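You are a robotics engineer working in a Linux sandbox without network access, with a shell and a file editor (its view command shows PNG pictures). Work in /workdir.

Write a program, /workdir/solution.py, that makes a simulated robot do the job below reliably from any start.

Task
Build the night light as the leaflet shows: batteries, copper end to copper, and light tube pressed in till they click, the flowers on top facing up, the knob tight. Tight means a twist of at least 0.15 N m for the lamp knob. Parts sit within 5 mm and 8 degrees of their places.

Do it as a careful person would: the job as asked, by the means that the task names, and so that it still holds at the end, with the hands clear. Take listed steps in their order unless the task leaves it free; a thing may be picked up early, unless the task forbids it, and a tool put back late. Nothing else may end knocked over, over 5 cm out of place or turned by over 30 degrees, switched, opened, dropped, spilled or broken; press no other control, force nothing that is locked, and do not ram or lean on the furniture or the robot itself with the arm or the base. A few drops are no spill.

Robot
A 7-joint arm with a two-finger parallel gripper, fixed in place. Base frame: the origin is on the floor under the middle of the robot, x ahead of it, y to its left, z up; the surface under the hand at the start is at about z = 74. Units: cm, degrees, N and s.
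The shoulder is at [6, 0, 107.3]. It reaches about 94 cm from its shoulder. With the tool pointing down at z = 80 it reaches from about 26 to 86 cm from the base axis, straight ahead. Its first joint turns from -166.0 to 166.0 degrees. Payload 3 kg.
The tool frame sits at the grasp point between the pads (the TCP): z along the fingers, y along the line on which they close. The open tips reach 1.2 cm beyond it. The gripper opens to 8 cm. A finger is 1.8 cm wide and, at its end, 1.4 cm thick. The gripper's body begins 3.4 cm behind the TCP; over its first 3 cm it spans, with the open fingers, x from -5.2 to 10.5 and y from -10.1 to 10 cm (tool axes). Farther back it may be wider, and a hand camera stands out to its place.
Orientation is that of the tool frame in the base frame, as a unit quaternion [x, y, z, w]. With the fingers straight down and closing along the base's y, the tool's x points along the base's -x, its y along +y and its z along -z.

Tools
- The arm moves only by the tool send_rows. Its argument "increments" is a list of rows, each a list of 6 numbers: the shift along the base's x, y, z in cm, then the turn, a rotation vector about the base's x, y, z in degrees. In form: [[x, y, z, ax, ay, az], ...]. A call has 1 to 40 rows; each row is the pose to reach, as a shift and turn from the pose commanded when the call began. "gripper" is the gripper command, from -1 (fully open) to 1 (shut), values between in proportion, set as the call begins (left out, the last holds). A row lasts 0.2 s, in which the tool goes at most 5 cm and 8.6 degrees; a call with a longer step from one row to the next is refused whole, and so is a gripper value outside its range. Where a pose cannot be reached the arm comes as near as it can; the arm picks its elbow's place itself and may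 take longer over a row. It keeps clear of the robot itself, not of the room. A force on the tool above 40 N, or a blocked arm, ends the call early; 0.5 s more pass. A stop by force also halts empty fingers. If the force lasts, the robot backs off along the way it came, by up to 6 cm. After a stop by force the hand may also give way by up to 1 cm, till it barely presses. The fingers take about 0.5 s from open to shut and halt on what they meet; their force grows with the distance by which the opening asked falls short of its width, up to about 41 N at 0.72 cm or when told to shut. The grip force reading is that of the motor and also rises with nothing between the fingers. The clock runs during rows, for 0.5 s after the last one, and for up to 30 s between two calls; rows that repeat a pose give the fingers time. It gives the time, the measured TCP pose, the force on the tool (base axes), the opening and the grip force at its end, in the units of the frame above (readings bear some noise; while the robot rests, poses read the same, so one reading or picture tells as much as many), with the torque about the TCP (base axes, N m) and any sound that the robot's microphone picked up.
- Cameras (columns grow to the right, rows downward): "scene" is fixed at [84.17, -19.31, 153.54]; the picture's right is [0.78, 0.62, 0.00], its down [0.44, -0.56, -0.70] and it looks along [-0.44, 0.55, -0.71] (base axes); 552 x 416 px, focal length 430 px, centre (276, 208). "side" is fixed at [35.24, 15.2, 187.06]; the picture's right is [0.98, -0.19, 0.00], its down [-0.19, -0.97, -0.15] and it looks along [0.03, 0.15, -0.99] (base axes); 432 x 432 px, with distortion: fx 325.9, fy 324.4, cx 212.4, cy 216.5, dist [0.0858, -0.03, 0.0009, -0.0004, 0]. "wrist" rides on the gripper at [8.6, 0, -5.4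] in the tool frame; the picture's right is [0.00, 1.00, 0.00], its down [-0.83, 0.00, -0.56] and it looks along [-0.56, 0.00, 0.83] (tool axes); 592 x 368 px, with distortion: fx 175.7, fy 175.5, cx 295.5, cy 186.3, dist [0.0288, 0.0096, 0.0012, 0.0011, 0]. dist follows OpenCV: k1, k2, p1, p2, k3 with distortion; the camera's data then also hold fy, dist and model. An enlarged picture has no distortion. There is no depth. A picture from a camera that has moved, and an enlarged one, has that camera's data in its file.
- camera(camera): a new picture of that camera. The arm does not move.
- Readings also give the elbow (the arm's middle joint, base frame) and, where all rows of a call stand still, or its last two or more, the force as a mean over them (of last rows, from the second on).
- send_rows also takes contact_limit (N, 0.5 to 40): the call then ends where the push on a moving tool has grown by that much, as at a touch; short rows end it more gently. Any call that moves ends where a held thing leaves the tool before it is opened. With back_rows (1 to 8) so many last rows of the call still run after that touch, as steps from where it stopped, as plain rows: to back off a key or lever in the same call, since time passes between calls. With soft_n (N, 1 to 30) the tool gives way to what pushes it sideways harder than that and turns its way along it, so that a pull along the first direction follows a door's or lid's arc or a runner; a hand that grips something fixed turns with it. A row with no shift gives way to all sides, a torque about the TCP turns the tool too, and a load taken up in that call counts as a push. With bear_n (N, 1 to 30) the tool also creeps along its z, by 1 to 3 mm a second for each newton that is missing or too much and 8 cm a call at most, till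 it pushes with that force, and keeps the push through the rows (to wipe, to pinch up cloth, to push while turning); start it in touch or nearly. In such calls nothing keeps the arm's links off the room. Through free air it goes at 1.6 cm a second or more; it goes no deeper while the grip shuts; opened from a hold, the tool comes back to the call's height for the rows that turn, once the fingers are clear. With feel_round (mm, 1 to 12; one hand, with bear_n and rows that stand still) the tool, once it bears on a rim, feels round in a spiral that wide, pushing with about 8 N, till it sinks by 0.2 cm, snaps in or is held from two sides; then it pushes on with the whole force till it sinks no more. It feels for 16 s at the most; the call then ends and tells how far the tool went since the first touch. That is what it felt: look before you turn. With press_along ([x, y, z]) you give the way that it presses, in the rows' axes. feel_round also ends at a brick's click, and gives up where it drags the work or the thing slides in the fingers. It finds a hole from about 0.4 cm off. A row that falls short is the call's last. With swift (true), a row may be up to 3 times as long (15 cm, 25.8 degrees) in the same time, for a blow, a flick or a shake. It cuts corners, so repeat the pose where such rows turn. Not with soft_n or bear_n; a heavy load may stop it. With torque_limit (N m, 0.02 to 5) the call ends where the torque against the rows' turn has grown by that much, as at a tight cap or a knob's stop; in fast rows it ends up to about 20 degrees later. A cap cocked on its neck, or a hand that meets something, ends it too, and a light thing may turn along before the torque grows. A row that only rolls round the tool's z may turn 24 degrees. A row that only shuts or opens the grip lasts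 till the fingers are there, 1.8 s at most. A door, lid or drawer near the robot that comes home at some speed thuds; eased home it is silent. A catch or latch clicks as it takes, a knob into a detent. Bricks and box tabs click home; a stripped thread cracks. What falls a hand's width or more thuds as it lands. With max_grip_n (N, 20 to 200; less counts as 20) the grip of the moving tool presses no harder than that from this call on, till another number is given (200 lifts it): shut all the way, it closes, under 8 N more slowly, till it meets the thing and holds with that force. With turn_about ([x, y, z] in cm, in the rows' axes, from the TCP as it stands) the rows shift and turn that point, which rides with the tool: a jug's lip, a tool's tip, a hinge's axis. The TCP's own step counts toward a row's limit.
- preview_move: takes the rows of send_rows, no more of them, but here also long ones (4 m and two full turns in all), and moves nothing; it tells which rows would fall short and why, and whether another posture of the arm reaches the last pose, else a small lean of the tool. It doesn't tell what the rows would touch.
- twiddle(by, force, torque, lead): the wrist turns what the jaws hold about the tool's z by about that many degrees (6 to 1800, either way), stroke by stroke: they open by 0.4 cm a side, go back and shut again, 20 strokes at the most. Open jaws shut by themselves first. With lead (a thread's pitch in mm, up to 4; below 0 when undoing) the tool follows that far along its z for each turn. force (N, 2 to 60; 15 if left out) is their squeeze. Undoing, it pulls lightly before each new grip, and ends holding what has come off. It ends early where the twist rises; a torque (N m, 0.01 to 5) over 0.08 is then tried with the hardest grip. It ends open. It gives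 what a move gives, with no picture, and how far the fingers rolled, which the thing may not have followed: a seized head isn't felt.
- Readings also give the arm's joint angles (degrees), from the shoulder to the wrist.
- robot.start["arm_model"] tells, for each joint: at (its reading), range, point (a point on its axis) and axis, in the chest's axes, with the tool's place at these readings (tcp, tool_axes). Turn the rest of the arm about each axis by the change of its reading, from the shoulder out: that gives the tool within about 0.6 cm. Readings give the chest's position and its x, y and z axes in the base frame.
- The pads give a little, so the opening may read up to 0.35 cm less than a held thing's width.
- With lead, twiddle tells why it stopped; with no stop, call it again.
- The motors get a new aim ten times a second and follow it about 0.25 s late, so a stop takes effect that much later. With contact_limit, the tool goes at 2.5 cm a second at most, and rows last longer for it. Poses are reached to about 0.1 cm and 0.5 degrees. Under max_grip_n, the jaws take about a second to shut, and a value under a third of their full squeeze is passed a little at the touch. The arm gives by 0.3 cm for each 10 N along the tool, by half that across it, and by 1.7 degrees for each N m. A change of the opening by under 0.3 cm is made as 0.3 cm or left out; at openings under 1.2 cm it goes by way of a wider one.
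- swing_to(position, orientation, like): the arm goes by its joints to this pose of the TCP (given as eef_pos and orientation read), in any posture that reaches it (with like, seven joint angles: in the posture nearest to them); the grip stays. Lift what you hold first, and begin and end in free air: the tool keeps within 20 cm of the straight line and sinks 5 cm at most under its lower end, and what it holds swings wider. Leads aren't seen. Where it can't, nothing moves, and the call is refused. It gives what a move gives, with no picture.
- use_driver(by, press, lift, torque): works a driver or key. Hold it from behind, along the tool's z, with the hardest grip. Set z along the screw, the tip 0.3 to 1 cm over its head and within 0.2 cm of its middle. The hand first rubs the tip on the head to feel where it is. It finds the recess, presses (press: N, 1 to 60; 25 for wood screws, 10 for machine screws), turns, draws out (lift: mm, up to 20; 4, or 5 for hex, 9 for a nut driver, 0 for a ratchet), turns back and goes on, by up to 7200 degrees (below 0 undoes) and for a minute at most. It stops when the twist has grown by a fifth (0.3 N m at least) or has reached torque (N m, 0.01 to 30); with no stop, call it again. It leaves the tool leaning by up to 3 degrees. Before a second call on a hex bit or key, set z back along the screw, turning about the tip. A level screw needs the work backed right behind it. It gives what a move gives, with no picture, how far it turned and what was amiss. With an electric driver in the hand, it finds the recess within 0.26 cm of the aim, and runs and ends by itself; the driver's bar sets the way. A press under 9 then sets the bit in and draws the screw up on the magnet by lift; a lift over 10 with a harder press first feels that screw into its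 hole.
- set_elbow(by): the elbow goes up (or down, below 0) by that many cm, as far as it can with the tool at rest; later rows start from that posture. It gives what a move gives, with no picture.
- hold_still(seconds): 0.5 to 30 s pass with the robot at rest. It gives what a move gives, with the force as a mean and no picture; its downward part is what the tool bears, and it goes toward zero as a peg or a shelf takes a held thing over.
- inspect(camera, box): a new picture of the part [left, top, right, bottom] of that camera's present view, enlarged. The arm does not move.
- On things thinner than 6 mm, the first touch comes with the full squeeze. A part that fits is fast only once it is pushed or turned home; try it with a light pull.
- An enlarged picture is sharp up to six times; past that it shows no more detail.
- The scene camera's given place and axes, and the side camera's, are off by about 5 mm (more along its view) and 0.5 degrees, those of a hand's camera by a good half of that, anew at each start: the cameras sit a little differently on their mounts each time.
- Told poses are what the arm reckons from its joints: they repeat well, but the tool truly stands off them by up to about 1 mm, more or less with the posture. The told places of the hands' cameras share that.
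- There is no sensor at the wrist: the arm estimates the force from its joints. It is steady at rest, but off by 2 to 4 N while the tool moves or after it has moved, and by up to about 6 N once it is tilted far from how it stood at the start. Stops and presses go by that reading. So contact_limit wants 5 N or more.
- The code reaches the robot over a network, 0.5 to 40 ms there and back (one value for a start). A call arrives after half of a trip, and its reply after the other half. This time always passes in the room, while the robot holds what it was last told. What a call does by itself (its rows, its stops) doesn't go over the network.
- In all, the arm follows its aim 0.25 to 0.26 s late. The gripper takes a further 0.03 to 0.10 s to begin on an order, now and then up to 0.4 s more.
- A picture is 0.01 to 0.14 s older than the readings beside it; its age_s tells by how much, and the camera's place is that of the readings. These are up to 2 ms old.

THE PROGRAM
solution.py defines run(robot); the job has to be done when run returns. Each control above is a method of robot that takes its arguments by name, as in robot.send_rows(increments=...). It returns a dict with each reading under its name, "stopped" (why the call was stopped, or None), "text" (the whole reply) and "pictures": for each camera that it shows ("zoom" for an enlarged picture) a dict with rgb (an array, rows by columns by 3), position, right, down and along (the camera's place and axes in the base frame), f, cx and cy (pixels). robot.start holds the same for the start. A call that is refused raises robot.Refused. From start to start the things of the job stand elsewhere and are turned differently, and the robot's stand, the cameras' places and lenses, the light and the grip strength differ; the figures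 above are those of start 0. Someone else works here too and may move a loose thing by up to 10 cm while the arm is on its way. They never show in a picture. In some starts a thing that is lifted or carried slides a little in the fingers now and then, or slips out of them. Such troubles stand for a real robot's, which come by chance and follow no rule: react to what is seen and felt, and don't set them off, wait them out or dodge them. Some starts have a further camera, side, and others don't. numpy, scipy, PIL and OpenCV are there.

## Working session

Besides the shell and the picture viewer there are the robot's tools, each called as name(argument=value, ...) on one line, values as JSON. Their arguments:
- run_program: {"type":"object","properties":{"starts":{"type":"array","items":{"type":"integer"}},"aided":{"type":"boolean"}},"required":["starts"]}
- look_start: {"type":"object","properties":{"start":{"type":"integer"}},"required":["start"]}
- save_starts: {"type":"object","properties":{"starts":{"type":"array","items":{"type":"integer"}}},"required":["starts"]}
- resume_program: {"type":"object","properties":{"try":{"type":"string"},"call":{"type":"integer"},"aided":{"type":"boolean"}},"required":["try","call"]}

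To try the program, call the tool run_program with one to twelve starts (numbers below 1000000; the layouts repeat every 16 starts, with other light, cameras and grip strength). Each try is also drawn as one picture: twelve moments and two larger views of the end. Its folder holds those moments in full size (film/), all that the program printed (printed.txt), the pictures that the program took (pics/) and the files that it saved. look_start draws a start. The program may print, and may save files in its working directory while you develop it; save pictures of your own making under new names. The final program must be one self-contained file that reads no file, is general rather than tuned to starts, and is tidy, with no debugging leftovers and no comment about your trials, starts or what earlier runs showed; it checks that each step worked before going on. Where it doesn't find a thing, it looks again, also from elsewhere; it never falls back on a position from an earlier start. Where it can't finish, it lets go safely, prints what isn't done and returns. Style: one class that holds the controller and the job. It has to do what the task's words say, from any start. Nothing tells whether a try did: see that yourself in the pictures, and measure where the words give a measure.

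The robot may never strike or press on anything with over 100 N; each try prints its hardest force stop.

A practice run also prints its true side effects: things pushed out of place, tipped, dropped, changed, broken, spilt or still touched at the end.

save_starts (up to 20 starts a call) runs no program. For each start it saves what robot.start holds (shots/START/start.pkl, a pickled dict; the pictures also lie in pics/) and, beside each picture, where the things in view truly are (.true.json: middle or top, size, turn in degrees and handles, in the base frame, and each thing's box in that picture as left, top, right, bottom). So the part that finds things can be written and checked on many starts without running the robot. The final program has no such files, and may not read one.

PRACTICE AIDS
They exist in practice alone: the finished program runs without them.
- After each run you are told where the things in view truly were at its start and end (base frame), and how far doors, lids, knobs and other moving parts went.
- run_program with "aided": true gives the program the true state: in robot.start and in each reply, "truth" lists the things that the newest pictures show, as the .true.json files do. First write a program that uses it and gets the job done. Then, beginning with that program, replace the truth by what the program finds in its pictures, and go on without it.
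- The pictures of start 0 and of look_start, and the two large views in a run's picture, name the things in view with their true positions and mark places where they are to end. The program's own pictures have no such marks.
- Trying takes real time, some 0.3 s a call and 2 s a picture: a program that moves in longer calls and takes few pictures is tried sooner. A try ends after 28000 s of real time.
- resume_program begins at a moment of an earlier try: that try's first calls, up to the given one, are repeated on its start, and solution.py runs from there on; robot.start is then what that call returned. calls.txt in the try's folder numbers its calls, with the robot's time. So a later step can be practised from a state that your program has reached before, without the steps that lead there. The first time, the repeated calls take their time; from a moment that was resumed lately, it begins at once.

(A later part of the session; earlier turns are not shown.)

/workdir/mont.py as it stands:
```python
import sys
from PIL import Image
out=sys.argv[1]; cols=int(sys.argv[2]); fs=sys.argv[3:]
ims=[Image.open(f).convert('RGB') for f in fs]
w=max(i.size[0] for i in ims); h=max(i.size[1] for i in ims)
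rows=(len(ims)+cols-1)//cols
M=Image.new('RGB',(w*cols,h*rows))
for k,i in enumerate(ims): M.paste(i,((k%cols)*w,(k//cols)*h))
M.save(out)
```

View /workdir/a.png

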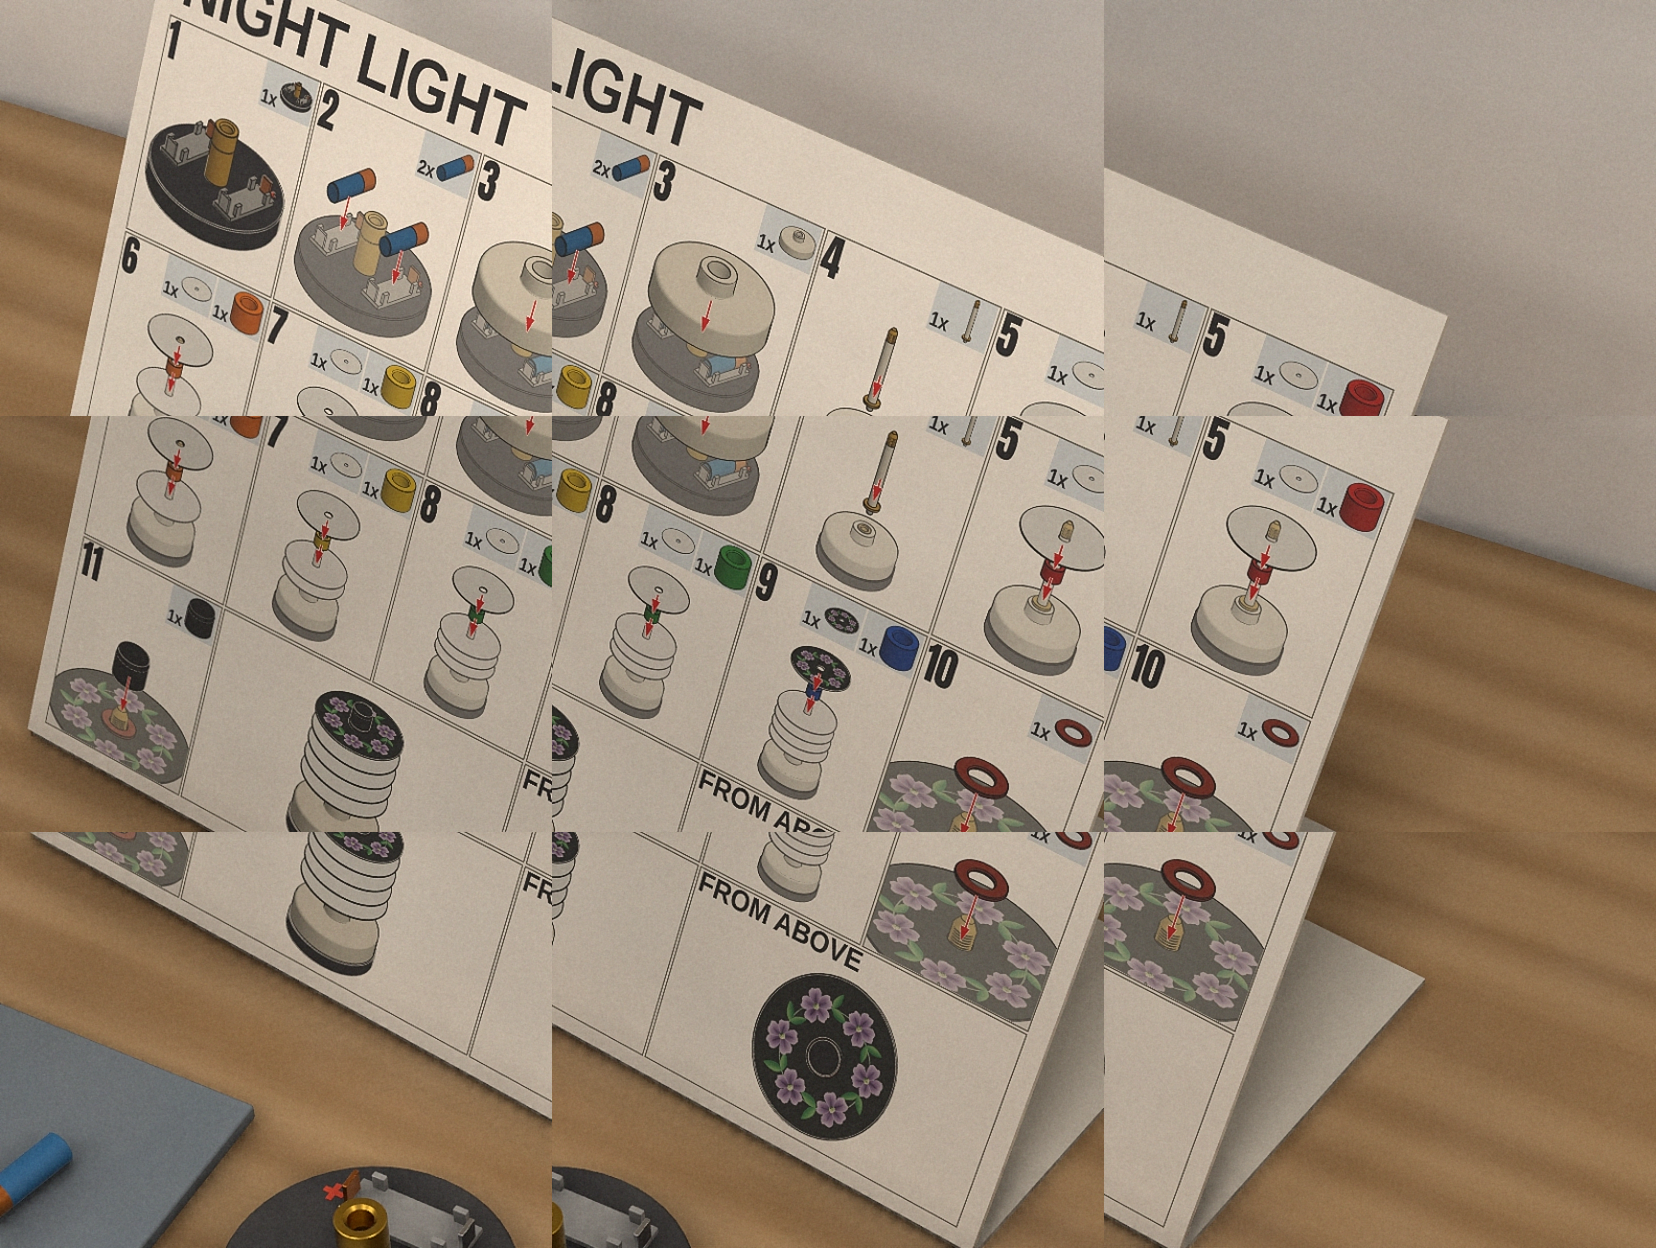

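View /workdir/b.png

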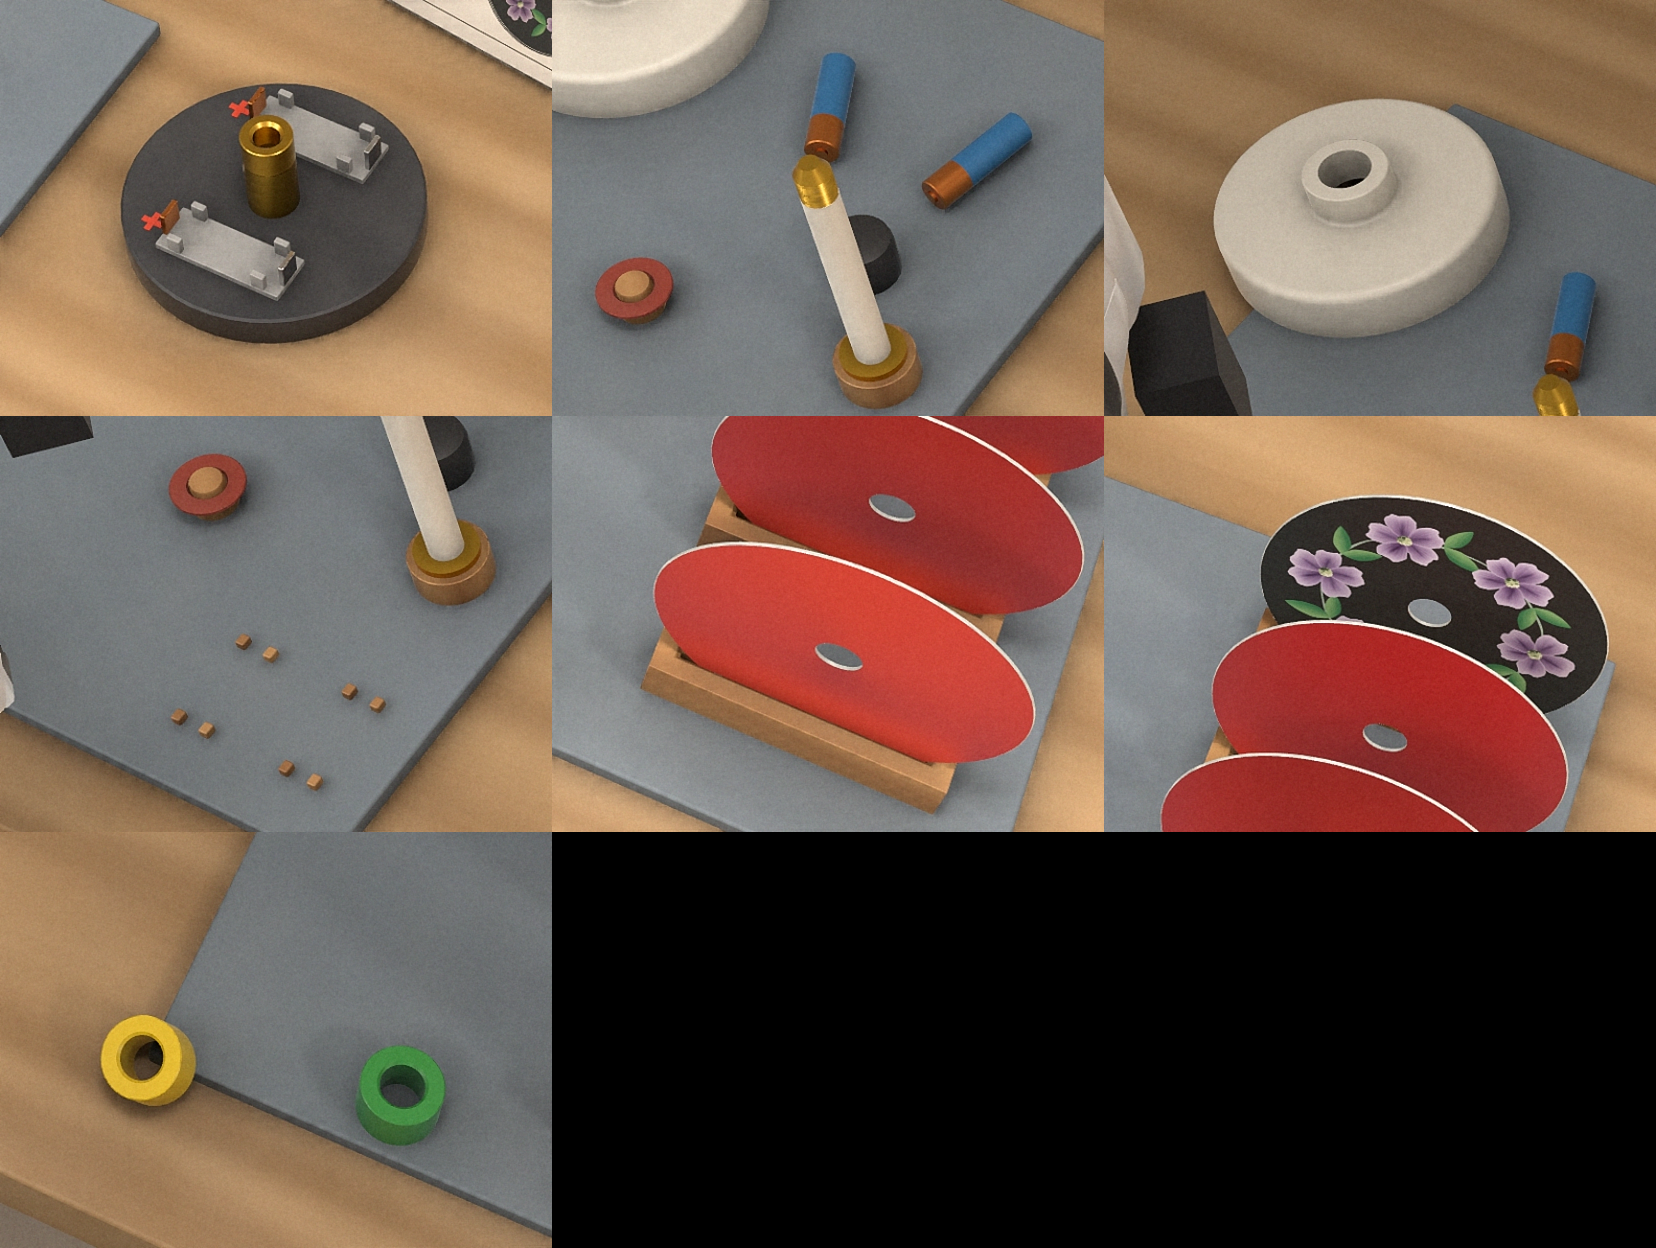

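```bash
cd /workdir; cat > tab.py <<'E'
import json,glob,pickle,numpy as np
np.set_printoptions(precision=1,suppress=True,linewidth=200)
for s in range(16):
    d=pickle.load(open(f'shots/{s}/start.pkl','rb'))
    T={}
    for f in glob.glob(f'shots/{s}/pics/*.true.json'):
        for t in json.load(open(f))['things']:
            T[(t['name'],tuple(t['centre']))]=t
    print('== start',s,d['eef_pos'],d['orientation'],d['joint angles'],d['chest position'],list(d['pictures']), d['pictures']['scene']['position'])
    out=[]
    for (n,c),t in sorted(T.items()):
        r=np.hypot(c[0]-6,c[1])
        out.append(f"{n.replace('lamp ','')[:9]} {c[0]},{c[1]},{c[2]} y{t['yaw']:.0f}"+(f" t{t['tilt']}" if t['tilt'] not in (0,90) else '')+f" r{r:.0f}")
    print(' | '.join(out))
E
python3 tab.py; python3 - <<'E'
import json,glob
S={}
for f in glob.glob('/workdir/shots/*/pics/*.true.json'):
    for t in json.load(open(f))['things']:
        S.setdefault(t['name'],t)
for n,t in S.items(): print(t)
E
```

```text
== start 0 [41.73, 15.33, 98.56] [0.0, 1.0, 0.0, 0.0] [21.3, -20.6, 2.0, 154.3, 1.0, 46.3, 22.5] [-0.01, -0.02, 107.28] ['scene', 'wrist', 'side'] [ 84.2 -19.3 153.5]
battery c 27.0,64.3,76.7 y143 r68 | blue ring 57.6,20.6,75.7 y24 r56 | fibre was 10.5,64.2,75.9 y-49 r64 | green rin 62.7,31.6,75.7 y0 r65 | battery 3.9,63.1,75.5 y-20 r63 | battery 7.4,69.3,75.5 y-89 r69 | foot 46.0,50.6,76.7 y-118 r65 | light tub 18.6,57.3,81.3 y-49 r59 | mirror di 64.7,10.0,81.2 y-44 r60 | mirror di 68.6,14.1,81.2 y-44 r64 | mirror di 72.5,18.1,81.2 y-44 r69 | mirror di 76.4,22.1,81.2 y-44 r74 | orange ri 59.4,42.2,74.9 y59 r68 | red ring 55.2,15.3,75.7 y160 r52 | violet fl 80.3,26.2,81.2 y-44 r79 | yellow ri 60.2,7.7,75.4 y100 t24 r55
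== start 1 [38.78, 29.17, 99.52] [0.0, 1.0, 0.0, 0.0] [40.8, -12.7, 0.9, 145.0, 0.3, 47.8, 41.4] [-0.01, -0.01, 107.3] ['scene', 'wrist', 'side'] [ 50.  -31.2 203.3]
battery c 8.1,77.9,76.7 y46 r78 | blue ring 66.8,38.5,75.7 y75 r72 | fibre was 17.6,71.7,75.9 y-41 r73 | green rin 70.7,30.8,75.7 y116 r72 | battery 25.0,74.5,75.5 y-20 r77 | battery 34.4,72.6,75.5 y-56 r78 | foot 54.9,55.3,76.7 y-71 r74 | light tub 26.5,65.9,81.3 y-41 r69 | mirror di 69.0,12.8,81.2 y-41 r64 | mirror di 72.6,17.0,81.2 y-41 r69 | mirror di 76.3,21.3,81.2 y-41 r73 | mirror di 79.9,25.5,81.2 y-41 r78 | orange ri 69.2,53.1,74.9 y-43 r83 | red ring 62.4,35.0,75.4 y120 t29 r66 | violet fl 83.5,29.8,81.2 y-41 r83 | yellow ri 65.4,23.3,75.7 y92 r64
== start 2 [12.92, 46.32, 99.2] [0.0, 1.0, 0.0, 0.0] [77.4, -7.4, 4.1, 139.7, 0.7, 47.7, 80.9] [0.02, 0.0, 107.3] ['scene', 'wrist', 'side'] [ 29.7 -13.4 166.6]
battery c 19.0,82.6,76.7 y156 r84 | blue ring 64.3,30.8,75.7 y50 r66 | fibre was 17.0,66.6,75.9 y-47 r68 | green rin 53.2,19.0,75.7 y-95 r51 | battery 26.1,73.7,75.5 y161 r76 | battery 31.2,68.9,75.5 y121 r73 | foot 43.3,59.1,76.7 y43 r70 | light tub 25.3,60.0,81.3 y-47 r63 | mirror di 62.2,13.2,81.2 y-45 r58 | mirror di 66.1,17.2,81.2 y-45 r63 | mirror di 70.0,21.1,81.2 y-45 r67 | mirror di 74.0,25.1,81.2 y-45 r72 | orange ri 65.9,45.0,75.4 y-83 t23 r75 | red ring 61.7,37.1,75.7 y8 r67 | violet fl 77.9,29.1,81.2 y-45 r78 | yellow ri 45.9,23.0,75.4 y153 t24 r46
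== start 3 [42.92, 35.91, 99.61] [0.0, 1.0, 0.0, 0.0] [43.4, -0.2, 0.8, 130.6, 0.0, 49.6, 44.2] [-0.01, -0.01, 107.3] ['scene', 'wrist', 'side'] [ 64.2 -35.1 156. ]
battery c 13.3,73.6,76.7 y29 r74 | blue ring 56.3,-3.2,75.7 y43 r50 | fibre was 12.0,60.7,75.9 y-46 r61 | green rin 51.9,18.7,75.7 y99 r50 | battery 12.4,44.0,75.5 y119 t9 r44 | battery 25.5,56.3,75.5 y91 t9 r60 | foot 49.2,37.4,76.7 y54 r57 | light tub 20.3,54.2,81.3 y-46 r56 | mirror di 57.5,0.9,81.2 y-45 r52 | mirror di 61.5,4.8,81.2 y-45 r56 | mirror di 65.5,8.7,81.2 y-45 r60 | mirror di 69.4,12.7,81.2 y-45 r65 | orange ri 76.4,25.9,74.9 y-54 r75 | red ring 50.2,7.3,75.7 y-168 r45 | violet fl 73.4,16.6,81.2 y-45 r69 | yellow ri 42.8,11.3,75.7 y105 r38
== start 4 [43.15, 22.18, 108.8] [-0.001, 1.0, 0.0, 0.001] [29.8, -20.7, 1.0, 138.0, 0.4, 62.7, 30.5] [0.01, -0.0, 107.31] ['scene', 'wrist', 'side'] [-18.5  59.6 152.6]
battery c 31.5,68.5,76.7 y-55 r73 | blue ring 57.5,8.9,75.4 y-32 t22 r52 | fibre was 25.2,59.3,75.9 y-39 r62 | green rin 69.5,23.3,75.7 y-125 r68 | battery 19.9,70.0,75.5 y158 t9 r71 | battery 21.5,48.7,75.5 y147 t9 r51 | foot 60.6,40.6,76.7 y-108 r68 | light tub 34.3,53.9,81.3 y-39 r61 | mirror di 67.7,5.8,81.2 y-45 r62 | mirror di 71.6,9.8,81.2 y-45 r66 | mirror di 75.6,13.7,81.2 y-45 r71 | mirror di 79.6,17.7,81.2 y-45 r76 | orange ri 78.5,35.7,75.4 y-115 t27 r81 | red ring 67.2,18.7,75.7 y133 r64 | violet fl 83.5,21.6,81.2 y-45 r80 | yellow ri 63.1,15.2,75.7 y-20 r59
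== start 5 [39.69, -0.49, 108.7] [0.0, 1.0, 0.0, 0.0] [3.2, -39.4, -3.6, 152.5, -2.5, 66.8, 1.4] [0.01, -0.01, 107.3] ['scene', 'wrist', 'side'] [-39.   49.  152.4]
battery c 21.8,82.3,76.7 y86 r84 | blue ring 58.2,9.4,75.7 y80 r53 | fibre was 16.5,65.5,75.9 y-48 r66 | green rin 63.9,22.0,75.7 y-139 r62 | battery 7.5,69.2,75.5 y102 r69 | battery 12.8,63.5,75.5 y35 r64 | foot 48.2,46.4,76.7 y-1 r63 | light tub 24.6,58.6,81.3 y-48 r61 | mirror di 66.1,7.8,81.2 y-40 r61 | mirror di 69.7,12.0,81.2 y-40 r65 | mirror di 73.4,16.3,81.2 y-40 r69 | mirror di 77.0,20.6,81.2 y-40 r74 | orange ri 73.1,34.4,75.7 y-40 r75 | red ring 56.0,23.2,75.7 y103 r55 | violet fl 80.6,24.8,81.2 y-40 r79 | yellow ri 65.3,32.8,75.7 y101 r68
== start 6 [19.12, 36.41, 106.43] [0.001, 1.0, 0.0, 0.0] [68.8, -27.9, 1.2, 147.7, 0.7, 60.2, 69.7] [-0.0, -0.01, 107.3] ['scene', 'wrist', 'side'] [ 40.2 -28.2 153.4]
battery c 17.0,74.6,76.7 y-100 r75 | blue ring 55.8,22.0,75.7 y-173 r54 | fibre was 13.6,62.4,75.9 y-43 r63 | green rin 60.5,28.3,75.7 y-114 r61 | battery 7.0,62.3,75.5 y-132 r62 | battery 17.9,54.8,75.5 y-125 r56 | foot 48.6,49.3,76.7 y124 r65 | light tub 22.4,56.4,81.3 y-43 r59 | mirror di 58.4,10.5,81.2 y-41 r53 | mirror di 62.1,14.7,81.2 y-41 r58 | mirror di 65.8,19.0,81.2 y-41 r63 | mirror di 69.4,23.2,81.2 y-41 r68 | orange ri 67.2,37.4,75.7 y70 r72 | red ring 47.7,26.6,75.7 y125 r49 | violet fl 73.1,27.4,81.2 y-41 r72 | yellow ri 53.1,10.8,75.7 y-27 r48
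== start 7 [35.5, 33.03, 107.2] [0.0, 1.0, 0.0, -0.001] [46.7, -18.0, 1.5, 137.9, 0.6, 60.2, 47.8] [-0.01, -0.0, 107.29] ['scene', 'wrist', 'side'] [ 50.4 -31.  164.5]
battery c 27.8,73.7,76.5 y-41 t6 r77 | blue ring 53.1,10.0,75.7 y-172 r48 | fibre was 22.3,53.3,75.9 y-48 r56 | green rin 71.1,17.5,75.7 y20 r67 | battery 19.8,62.4,75.5 y58 r64 | battery 43.9,47.4,74.7 y129 t13 r61 | foot 50.1,39.7,76.7 y-98 r59 | light tub 30.5,46.5,81.3 y-48 r53 | mirror di 67.7,-1.3,81.2 y-45 r62 | mirror di 71.6,2.7,81.2 y-45 r66 | mirror di 75.6,6.7,81.2 y-45 r70 | mirror di 79.6,10.6,81.2 y-45 r74 | orange ri 76.8,33.1,74.9 y-48 r78 | red ring 70.1,-8.3,75.7 y-7 r65 | violet fl 83.5,14.6,81.2 y-45 r79 | yellow ri 62.6,8.5,75.7 y19 r57
== start 8 [52.6, 4.14, 99.78] [0.001, 1.0, 0.0, 0.001] [5.0, -8.1, 0.1, 139.6, 0.0, 48.4, 5.1] [0.01, -0.0, 107.3] ['scene', 'wrist', 'side'] [-44.2  50.4 155.7]
battery c 16.6,84.6,76.7 y-169 r85 | blue ring 45.8,21.2,75.7 y-17 r45 | fibre was 14.5,66.6,75.9 y-47 r67 | green rin 53.0,22.8,75.7 y151 r52 | battery 9.2,74.1,75.5 y19 r74 | battery 27.2,64.3,75.5 y153 r68 | foot 39.6,50.5,76.7 y-83 r61 | light tub 22.8,60.0,81.3 y-47 r62 | mirror di 53.3,9.9,81.2 y-50 r48 | mirror di 57.6,13.5,81.2 y-50 r53 | mirror di 61.8,17.1,81.2 y-50 r58 | mirror di 66.1,20.8,81.2 y-50 r64 | orange ri 77.8,44.8,74.9 y64 r85 | red ring 41.2,18.8,75.7 y-59 r40 | violet fl 70.4,24.4,81.2 y-50 r69 | yellow ri 44.8,14.7,75.7 y-140 r41
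== start 9 [-1.11, 48.51, 106.53] [0.0, 1.0, 0.0, 0.0] [32.4, -20.7, 61.7, 129.4, 20.5, 62.3, 82.6] [-0.0, 0.0, 107.29] ['scene', 'wrist', 'side'] [ 72.  -41.5 183.3]
battery c 25.7,80.2,76.7 y57 r83 | blue ring 66.0,38.1,75.7 y35 r71 | fibre was 12.3,77.1,75.9 y-51 r77 | green rin 85.6,35.6,75.7 y-11 r87 | battery 0.5,77.0,75.5 y174 r77 | battery 9.9,82.9,75.5 y115 r83 | foot 47.1,66.0,76.7 y-144 r78 | light tub 20.2,69.9,81.3 y-51 r71 | mirror di 61.9,21.0,81.2 y-46 r60 | mirror di 66.0,24.9,81.2 y-46 r65 | mirror di 70.0,28.8,81.2 y-46 r70 | mirror di 74.1,32.6,81.2 y-46 r76 | orange ri 66.8,50.4,75.7 y55 r79 | red ring 46.3,33.4,75.4 y9 t24 r52 | violet fl 78.1,36.5,81.2 y-46 r81 | yellow ri 53.7,19.9,74.9 y-86 r52
== start 10 [11.49, 44.92, 103.3] [0.0, 1.0, 0.002, 0.0] [73.7, -13.9, 9.1, 139.9, 2.8, 53.8, 80.9] [-0.0, 0.0, 107.31] ['scene', 'wrist', 'side'] [ 60.5 -72.2 164.7]
battery c 11.3,82.3,76.7 y-147 t8 r82 | blue ring 47.0,20.5,75.7 y147 r46 | fibre was 12.9,67.5,75.9 y-50 r68 | green rin 59.7,1.3,75.7 y-13 r54 | battery 4.9,65.0,75.5 y-134 r65 | battery 27.4,60.3,75.3 y34 t14 r64 | foot 41.4,46.6,76.7 y-160 r59 | light tub 20.8,60.4,81.3 y-50 r62 | mirror di 58.6,7.0,81.2 y-45 r53 | mirror di 62.6,10.9,81.2 y-45 r58 | mirror di 66.6,14.9,81.2 y-45 r62 | mirror di 70.5,18.8,81.2 y-45 r67 | orange ri 61.9,45.6,74.9 y37 r72 | red ring 80.9,21.7,75.7 y134 r78 | violet fl 74.5,22.8,81.2 y-45 r72 | yellow ri 52.6,15.2,75.7 y80 r49
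== start 11 [6.11, 47.66, 108.27] [0.0, 1.0, 0.0, 0.0] [61.5, -14.2, 26.8, 130.9, 7.2, 62.0, 84.1] [0.02, -0.01, 107.3] ['scene', 'wrist', 'side'] [ 46.9 -16.9 166.4]
battery c 10.8,79.9,76.7 y35 r80 | blue ring 49.7,18.1,75.7 y48 r47 | fibre was 13.7,64.7,75.9 y-38 r65 | green rin 57.2,29.3,75.7 y163 r59 | battery 15.8,50.1,75.5 y-116 t9 r51 | battery 30.2,63.3,75.5 y106 t9 r68 | foot 48.8,42.1,76.7 y141 r60 | light tub 22.9,59.4,81.3 y-38 r62 | mirror di 56.7,10.7,81.2 y-45 r52 | mirror di 60.6,14.7,81.2 y-45 r57 | mirror di 64.6,18.7,81.2 y-45 r62 | mirror di 68.5,22.7,81.2 y-45 r66 | orange ri 82.4,44.0,74.9 y4 r88 | red ring 54.8,24.4,75.7 y-152 r55 | violet fl 72.5,26.7,81.2 y-45 r72 | yellow ri 43.8,22.3,75.7 y179 r44
== start 12 [38.68, 13.76, 106.75] [0.0, 1.0, 0.0, 0.0] [26.4, -34.7, -3.4, 152.3, -2.2, 62.4, 24.7] [-0.0, -0.01, 107.3] ['scene', 'wrist', 'side'] [ 95.4 -12.8 148.3]
battery c 26.3,79.0,76.7 y137 r82 | blue ring 57.2,32.4,75.7 y82 r61 | fibre was 17.0,73.1,75.9 y-44 r74 | green rin 65.8,29.4,75.7 y14 r67 | battery 4.2,75.2,75.5 y-109 t27 r75 | battery 13.5,62.3,75.5 y0 t9 r63 | foot 43.7,59.1,76.7 y97 r70 | light tub 25.6,66.9,81.3 y-44 r70 | mirror di 66.0,15.9,81.2 y-52 r62 | mirror di 70.4,19.3,81.2 y-52 r67 | mirror di 74.8,22.8,81.2 y-52 r72 | mirror di 79.2,26.3,81.2 y-52 r78 | orange ri 65.0,49.3,74.9 y45 r77 | red ring 65.4,11.7,75.7 y-128 r61 | violet fl 83.6,29.8,81.2 y-52 r83 | yellow ri 53.7,25.2,75.7 y157 r54
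== start 13 [45.73, 16.17, 99.02] [-0.001, 1.0, 0.002, 0.0] [21.8, -13.9, 0.3, 147.1, 0.3, 46.8, 21.8] [0.01, 0.0, 107.3] ['scene', 'wrist', 'side'] [ 47.1 -33.6 199.1]
battery c 20.6,81.1,76.7 y63 r82 | blue ring 59.4,12.6,75.7 y-160 r55 | fibre was 20.5,66.6,75.9 y-52 r68 | green rin 57.9,19.3,75.7 y-149 r55 | battery 11.4,70.0,75.5 y60 r70 | battery 24.9,63.3,75.5 y44 r66 | foot 55.9,51.5,76.7 y-147 r72 | light tub 28.2,59.3,81.3 y-52 r63 | mirror di 65.6,11.6,81.2 y-47 r61 | mirror di 69.7,15.4,81.2 y-47 r66 | mirror di 73.8,19.2,81.2 y-47 r70 | mirror di 77.9,23.1,81.2 y-47 r76 | orange ri 71.7,41.5,75.7 y136 r78 | red ring 64.4,5.6,75.4 y81 t22 r59 | violet fl 82.0,26.9,81.2 y-47 r81 | yellow ri 62.7,29.6,75.7 y-50 r64
== start 14 [39.85, 9.83, 105.69] [0.0, 1.0, -0.001, 0.0] [16.9, -34.4, -0.6, 153.8, -0.4, 60.6, 16.6] [-0.0, -0.02, 107.28] ['scene', 'wrist', 'side'] [ 18.4 -51.6 171.2]
battery c 60.5,37.3,76.6 y-101 t7 r66 | blue ring 56.0,-24.4,75.7 y96 r56 | fibre was 52.5,24.3,75.9 y-89 r52 | green rin 51.4,-29.2,75.7 y-148 r54 | battery 42.7,30.5,75.5 y79 t9 r48 | battery 63.1,15.3,75.5 y133 t9 r59 | foot 66.2,-9.6,76.7 y46 r61 | light tub 54.1,13.8,81.3 y-89 r50 | mirror di 46.4,-41.0,81.2 y-91 r58 | mirror di 52.0,-41.1,81.2 y-91 r62 | mirror di 57.6,-41.3,81.2 y-91 r66 | mirror di 63.2,-41.4,81.2 y-91 r71 | orange ri 78.6,-26.5,74.9 y138 r77 | red ring 41.9,-30.0,75.4 y-21 t27 r47 | violet fl 68.8,-41.5,81.2 y-91 r75 | yellow ri 47.5,-53.1,74.9 y-124 r67
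== start 15 [39.38, 11.39, 101.87] [0.001, 1.0, 0.0, -0.001] [24.4, -31.4, -5.7, 157.5, -3.7, 54.0, 21.8] [0.02, -0.0, 107.3] ['scene', 'wrist', 'side'] [ 62.4 -19.7 166.2]
battery c 14.9,76.8,76.7 y-15 r77 | blue ring 65.4,18.2,75.7 y-35 r62 | fibre was 17.8,63.9,75.9 y-48 r65 | green rin 67.4,22.7,75.7 y32 r65 | battery 19.0,54.0,75.5 y89 r56 | battery 32.4,65.9,75.5 y41 r71 | foot 51.1,52.4,76.7 y-55 r69 | light tub 26.0,57.1,81.3 y-48 r61 | mirror di 67.1,6.5,81.2 y-45 r61 | mirror di 71.1,10.4,81.2 y-45 r66 | mirror di 75.1,14.4,81.2 y-45 r71 | mirror di 79.1,18.3,81.2 y-45 r75 | orange ri 74.8,38.5,75.7 y147 r79 | red ring 58.3,18.5,75.7 y-148 r55 | violet fl 83.1,22.2,81.2 y-45 r80 | yellow ri 61.6,15.1,75.7 y-127 r58
{'name': 'lamp foot', 'centre': [49.2, 37.4, 76.7], 'size': [12.2, 12.2, 5.5], 'yaw': 54.0, 'tilt': 0, 'foot_top_z': [74.0, 79.5], 'box': [270, 130, 335, 192]}
{'name': 'battery cover', 'centre': [13.3, 73.6, 76.7], 'size': [11.8, 11.8, 3.8], 'yaw': 29.0, 'tilt': 0, 'foot_top_z': [74.8, 78.6]}
{'name': 'red ring', 'centre': [50.2, 7.3, 75.7], 'size': [2.8, 2.7, 1.8], 'yaw': -168.0, 'tilt': 0, 'foot_top_z': [74.8, 76.6], 'box': [127, 162, 153, 180]}
{'name': 'mirror disc', 'centre': [57.5, 0.9, 81.2], 'size': [12.0, 12.0, 0.1], 'yaw': -45.0, 'tilt': 90, 'foot_top_z': [75.0, 87.4], 'box': [56, 194, 129, 257]}
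{'name': 'orange ring', 'centre': [76.4, 25.9, 74.9], 'size': [2.8, 2.7, 1.8], 'yaw': -54.0, 'tilt': 0, 'foot_top_z': [74.0, 75.8], 'box': [253, 247, 264, 259]}
{'name': 'yellow ring', 'centre': [42.8, 11.3, 75.7], 'size': [2.8, 2.7, 1.8], 'yaw': 105.0, 'tilt': 0, 'foot_top_z': [74.8, 76.6], 'box': [127, 120, 156, 141]}
{'name': 'green ring', 'centre': [51.9, 18.7, 75.7], 'size': [2.8, 2.7, 1.8], 'yaw': 99.0, 'tilt': 0, 'foot_top_z': [74.8, 76.6], 'box': [196, 170, 215, 187]}
{'name': 'blue ring', 'centre': [56.3, -3.2, 75.7], 'size': [2.8, 2.7, 1.8], 'yaw': 43.0, 'tilt': 0, 'foot_top_z': [74.8, 76.6], 'box': [87, 190, 113, 206]}
{'name': 'violet flower disc', 'centre': [73.4, 16.6, 81.2], 'size': [12.0, 12.0, 0.1], 'yaw': -45.0, 'tilt': 90, 'foot_top_z': [75.0, 87.4], 'box': [196, 245, 230, 299]}
{'name': 'fibre washer', 'centre': [12.0, 60.7, 75.9], 'size': [3.0, 2.9, 0.2], 'yaw': -46.0, 'tilt': 0, 'foot_top_z': [75.8, 76.0]}
{'name': 'lamp battery', 'centre': [12.4, 44.0, 75.5], 'size': [1.4, 5.0, 1.4], 'yaw': 119.0, 'tilt': 9, 'foot_top_z': [74.7, 76.3]}
{'name': 'light tube', 'centre': [20.3, 54.2, 81.3], 'size': [2.6, 2.6, 12.4], 'yaw': -46.0, 'tilt': 0, 'foot_top_z': [75.1, 87.5]}
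```

```bash
cd /workdir; cat > solution.py <<'E'
import numpy as np, time, os, sys
from scipy.spatial.transform import Rotation as Rot
def run(robot):
    print(os.getcwd(), sys.version, [m for m in dir(robot) if not m.startswith('_')])
    r=robot.start
    def go(p,R,**kw):
        nonlocal r
        p0=np.array(r['eef_pos']); R0=Rot.from_quat(r['orientation'])
        d=np.array(p)-p0; w=np.degrees((R*R0.inv()).as_rotvec())
        n=int(max(np.linalg.norm(d)/4,np.linalg.norm(w)/7,1))+1
        rows=[list(np.r_[d,w]*(k+1)/n) for k in range(n)]
        t=time.time()
        r=robot.send_rows(increments=rows,**kw)
        print('real',time.time()-t, list(r.keys()), list(r.get('pictures',{})))
        print(r['text'])
    def down(yaw): return Rot.from_euler('z',yaw,degrees=True)*Rot.from_quat([0,1,0,0])
    def pic(box=None):
        t=time.time()
        q=robot.camera(camera='wrist') if box is None else robot.inspect(camera='wrist',box=box)
        print('real',time.time()-t,{k:v for k,v in q.items() if k not in('pictures','truth')})
    print(robot.preview_move(increments=[[60,60,-10,0,0,0]])['text'])
    go([46,50.6,95],down(48))
    pic()
    go([46,50.6,84],down(62))
    pic()
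    pic([180,110,420,260])
    go([46,50.6,100],down(62))
    go([76,20,100],down(-44))
    pic()
    go([78,30,95],down(-134))
    pic()
E
```

```text
(no output)
```

run_program(starts=[0])

```text
start 0: the program ran to its end; ended at 13 s after 11 calls; force stops 0; side effects: none; picture: runs/004_start0/film.png
truly, at the start (base frame, cm): lamp foot middle [46.0, 50.6, 76.7], turned -118.0 degrees; battery cover middle [27.0, 64.3, 76.7], turned 143.0 degrees; red ring middle [55.2, 15.3, 75.7], turned 160.0 degrees; mirror disc middle [64.7, 10.0, 81.2], turned -44.0 degrees; orange ring middle [59.4, 42.2, 74.9], turned 59.0 degrees; mirror disc middle [68.6, 14.1, 81.2], turned -44.0 degrees; yellow ring middle [60.2, 7.7, 75.4], turned 100.0 degrees; mirror disc middle [72.5, 18.1, 81.2], turned -44.0 degrees; green ring middle [62.7, 31.6, 75.7], turned 0.0 degrees; mirror disc middle [76.4, 22.1, 81.2], turned -44.0 degrees; blue ring middle [57.6, 20.6, 75.7], turned 24.0 degrees; violet flower disc middle [80.3, 26.2, 81.2], turned -44.0 degrees; fibre washer middle [10.5, 64.2, 75.9], turned -49.0 degrees; lamp battery middle [3.9, 63.1, 75.5], turned -20.0 degrees; lamp battery middle [7.4, 69.3, 75.5], turned -89.0 degrees; light tube middle [18.6, 57.3, 81.3], turned -49.0 degrees
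truly, at the end (base frame, cm): lamp foot middle [46.0, 50.6, 76.7], turned -118.0 degrees; battery cover middle [27.0, 64.3, 76.7], turned 143.0 degrees; red ring middle [55.2, 15.3, 75.7], turned 160.0 degrees; mirror disc middle [64.7, 10.0, 81.2], turned -44.0 degrees; orange ring middle [59.4, 42.2, 74.9], turned 59.0 degrees; mirror disc middle [68.6, 14.1, 81.2], turned -44.0 degrees; yellow ring middle [60.2, 7.7, 75.4], turned 100.0 degrees; mirror disc middle [72.5, 18.1, 81.2], turned -44.0 degrees; green ring middle [62.7, 31.6, 75.7], turned 0.0 degrees; mirror disc middle [76.4, 22.1, 81.2], turned -44.0 degrees; blue ring middle [57.6, 20.6, 75.7], turned 24.0 degrees; violet flower disc middle [80.3, 26.2, 81.2], turned -44.0 degrees; fibre washer middle [10.5, 64.2, 75.9], turned -49.0 degrees; lamp battery middle [3.9, 63.1, 75.5], turned -20.0 degrees; lamp battery middle [7.4, 69.3, 75.5], turned -89.0 degrees; light tube middle [18.6, 57.3, 81.3], turned -49.0 degrees
aken': ''}
real 0.9158213138580322 {'stopped': None, 'text': '2.50 times; it has an f, cx and cy of its own', '2.50 times; it has an f, cx and cy of its own': ''}
real 1.084195613861084 ['stopped', 'text', 'time', 'eef_pos', 'orientation', 'force', 'wrist_torque', 'width', 'finger_force', 'joint angles', 'elbow', "joints allow a turn about the tool's z of", 'chest position', 'chest axes', 'pictures'] []
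time: 5.5
eef_pos: [45.94, 50.6, 100.05]
orientation: [-0.513, 0.858, 0.001, 0.002]
force: [0.1, -0.7, 1.1]
wrist_torque: [0.1, -0.04, -0.09]
width: 8.0
finger_force: 0.2
joint angles: [33.9, 21.4, 19.9, 101.7, -8.4, 58.2, -4.8]
elbow: [19.99, 12.79, 133.9]
joints allow a turn about the tool's z of: [130.0, -230.0]
chest position: [-0.01, -0.02, 107.28]
chest axes: [[1.0, 0.0, 0.0], [0.0, 1.0, 0.0], [0.0, 0.0, 1.0]]
real 3.111316680908203 ['stopped', 'text', 'time', 'eef_pos', 'orientation', 'force', 'wrist_torque', 'width', 'finger_force', 'joint angles', 'elbow', "joints allow a turn about the tool's z of", 'chest position', 'chest axes', 'pictures'] []
time: 9.3
eef_pos: [76.04, 19.98, 99.98]
orientation: [0.372, 0.928, 0.0, -0.005]
force: [-1.4, -0.8, -0.2]
wrist_torque: [-0.06, -0.06, -0.16]
width: 8.0
finger_force: 0.0
joint angles: [19.1, 36.9, -4.5, 75.5, 3.3, 68.2, 58.0]
elbow: [30.28, 7.7, 127.71]
joints allow a turn about the tool's z of: [70.0, -280.0]
chest position: [-0.0, -0.02, 107.28]
chest axes: [[1.0, -0.0001, 0.0], [0.0001, 1.0, 0.0], [0.0, 0.0, 1.0]]
real 1.5831992626190186 {'stopped': None, 'text': 'taken', 'taken': ''}
real 2.4200494289398193 ['stopped', 'text', 'time', 'eef_pos', 'orientation', 'force', 'wrist_torque', 'width', 'finger_force', 'joint angles', 'elbow', 'out of reach, approached as far as the arm can', "joints allow a turn about the tool's z of", 'chest position', 'chest axes', 'pictures'] []
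time: 12.9
eef_pos: [77.66, 28.49, 95.76]
orientation: [0.865, 0.501, 0.001, 0.0]
force: [-0.5, 0.0, 0.5]
wrist_torque: [-0.01, 0.06, -0.06]
width: 8.0
finger_force: 0.0
joint angles: [55.3, 84.8, -96.0, 56.0, 89.0, 97.7, 118.8]
elbow: [30.61, 21.11, 111.01]
out of reach, approached as far as the arm can: row 12 (row 12: joint 7 at its end (1 is at the shoulder); short by 0.9 cm and 7.0 degrees)
joints allow a turn about the tool's z of: [0.0, -320.0]
chest position: [-0.01, -0.02, 107.28]
chest axes: [[1.0, 0.0001, 0.0], [-0.0001, 1.0, 0.0], [0.0, 0.0, 1.0]]
real 1.3706347942352295 {'stopped': None, 'text': 'taken', 'taken': ''}
```

```bash
cd /workdir; d=$(ls -d runs/*|tail -1); cat $d/printed.txt | cut -c1-700; ls $d/pics
```

```text
/workdir/runs/004_start0 3.13.15 (main, Aug  5 2026, 12:25:43) [GCC 15.3.0] ['Refused', 'start']
would fall short: row 1 (row 1: the arm is stretched; short by 42.2 cm and 0.0 degrees; no clear posture reaches the last pose from here)
real 1.7820382118225098 ['stopped', 'text', 'time', 'eef_pos', 'orientation', 'force', 'wrist_torque', 'width', 'finger_force', 'joint angles', 'elbow', "joints allow a turn about the tool's z of", 'chest position', 'chest axes', 'pictures'] []
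time: 2.5
eef_pos: [46.02, 50.66, 94.94]
orientation: [-0.408, 0.913, 0.001, 0.0]
force: [-0.6, -0.6, 0.8]
wrist_torque: [-0.05, -0.01, -0.19]
width: 8.0
finger_force: 0.1
joint angles: [37.0, 24.9, 16.3, 103.9, -8.5, 52.3, 9.0]
elbow: [21.0, 14.19, 132.6]
joints allow a turn about the tool's z of: [120.0, -240.0]
chest position: [-0.01, -0.01, 107.28]
chest axes: [[1.0, 0.0001, 0.0], [-0.0001, 1.0, -0.0001], [0.0, 0.0001, 1.0]]
real 1.342749834060669 {'stopped': None, 'text': 'taken', 'taken': ''}
real 1.035813570022583 ['stopped', 'text', 'time', 'eef_pos', 'orientation', 'force', 'wrist_torque', 'width', 'finger_force', 'joint angles', 'elbow', "joints allow a turn about the tool's z of", 'chest position', 'chest axes', 'pictures'] []
time: 3.9
eef_pos: [46.02, 50.55, 84.07]
orientation: [-0.514, 0.858, 0.0, 0.001]
force: [-0.3, -0.4, 0.2]
wrist_torque: [0.12, -0.11, -0.22]
width: 8.0
finger_force: 0.1
joint angles: [36.6, 35.5, 16.1, 105.4, -14.2, 41.0, -1.4]
elbow: [24.51, 16.59, 128.4]
joints allow a turn about the tool's z of: [160.0, -230.0]
chest position: [-0.01, -0.02, 107.28]
chest axes: [[1.0, 0.0, 0.0], [0.0, 1.0, 0.0], [0.0, 0.0, 1.0]]
real 1.2256882190704346 {'stopped': None, 'text': 'taken', 'taken': ''}
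real 0.9158213138580322 {'stopped': None, 'text': '2.50 times; it has an f, cx and cy of its own', '2.50 times; it has an f, cx and cy of its own': ''}
real 1.084195613861084 ['stopped', 'text', 'time', 'eef_pos', 'orientation', 'force', 'wrist_torque', 'width', 'finger_force', 'joint angles', 'elbow', "joints allow a turn about the tool's z of", 'chest position', 'chest axes', 'pictures'] []
time: 5.5
eef_pos: [45.94, 50.6, 100.05]
orientation: [-0.513, 0.858, 0.001, 0.002]
force: [0.1, -0.7, 1.1]
wrist_torque: [0.1, -0.04, -0.09]
width: 8.0
finger_force: 0.2
joint angles: [33.9, 21.4, 19.9, 101.7, -8.4, 58.2, -4.8]
elbow: [19.99, 12.79, 133.9]
joints allow a turn about the tool's z of: [130.0, -230.0]
chest position: [-0.01, -0.02, 107.28]
chest axes: [[1.0, 0.0, 0.0], [0.0, 1.0, 0.0], [0.0, 0.0, 1.0]]
real 3.111316680908203 ['stopped', 'text', 'time', 'eef_pos', 'orientation', 'force', 'wrist_torque', 'width', 'finger_force', 'joint angles', 'elbow', "joints allow a turn about the tool's z of", 'chest position', 'chest axes', 'pictures'] []
time: 9.3
eef_pos: [76.04, 19.98, 99.98]
orientation: [0.372, 0.928, 0.0, -0.005]
force: [-1.4, -0.8, -0.2]
wrist_torque: [-0.06, -0.06, -0.16]
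width: 8.0
finger_force: 0.0
joint angles: [19.1, 36.9, -4.5, 75.5, 3.3, 68.2, 58.0]
elbow: [30.28, 7.7, 127.71]
joints allow a turn about the tool's z of: [70.0, -280.0]
chest position: [-0.0, -0.02, 107.28]
chest axes: [[1.0, -0.0001, 0.0], [0.0001, 1.0, 0.0], [0.0, 0.0, 1.0]]
real 1.5831992626190186 {'stopped': None, 'text': 'taken', 'taken': ''}
real 2.4200494289398193 ['stopped', 'text', 'time', 'eef_pos', 'orientation', 'force', 'wrist_torque', 'width', 'finger_force', 'joint angles', 'elbow', 'out of reach, approached as far as the arm can', "joints allow a turn about the tool's z of", 'chest position', 'chest axes', 'pictures'] []
time: 12.9
eef_pos: [77.66, 28.49, 95.76]
orientation: [0.865, 0.501, 0.001, 0.0]
force: [-0.5, 0.0, 0.5]
wrist_torque: [-0.01, 0.06, -0.06]
width: 8.0
finger_force: 0.0
joint angles: [55.3, 84.8, -96.0, 56.0, 89.0, 97.7, 118.8]
elbow: [30.61, 21.11, 111.01]
out of reach, approached as far as the arm can: row 12 (row 12: joint 7 at its end (1 is at the shoulder); short by 0.9 cm and 7.0 degrees)
joints allow a turn about the tool's z of: [0.0, -320.0]
chest position: [-0.01, -0.02, 107.28]
chest axes: [[1.0, 0.0001, 0.0], [-0.0001, 1.0, 0.0], [0.0, 0.0, 1.0]]
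real 1.3706347942352295 {'stopped': None, 'text': 'taken', 'taken': ''}
000_scene.json
000_scene.png
000_side.json
000_side.png
000_wrist.json
000_wrist.png
003_wrist.json
003_wrist.png
005_wrist.json
005_wrist.png
006_zoom.json
006_zoom.png
010_wrist.json
010_wrist.png
013_wrist.json
013_wrist.png
```

```bash
cd /workdir; d=runs/004_start0/pics; python3 mont.py a.png 3 $d/003_wrist.png $d/005_wrist.png $d/006_zoom.png $d/010_wrist.png $d/013_wrist.png; cat $d/005_wrist.json $d/006_zoom.json
```

```text
{"position": [41.93, 42.98, 89.5], "right": [-0.8828, 0.4697, -0.0009], "down": [0.3877, 0.7296, 0.5634], "along": [0.2653, 0.497, -0.8262], "f": 175.7, "cx": 295.5, "cy": 186.3, "fy": 175.5, "dist": [0.0288, 0.0096, 0.0012, 0.0011, 0], "model": "radial", "age_s": 0.032}{"position": [41.93, 42.98, 89.5], "right": [-0.8827, 0.47, -0.0008], "down": [0.3879, 0.7295, 0.5634], "along": [0.2654, 0.4969, -0.8262], "f": 439.3, "cx": 285.8, "cy": 190.0, "age_s": 0.049}
```

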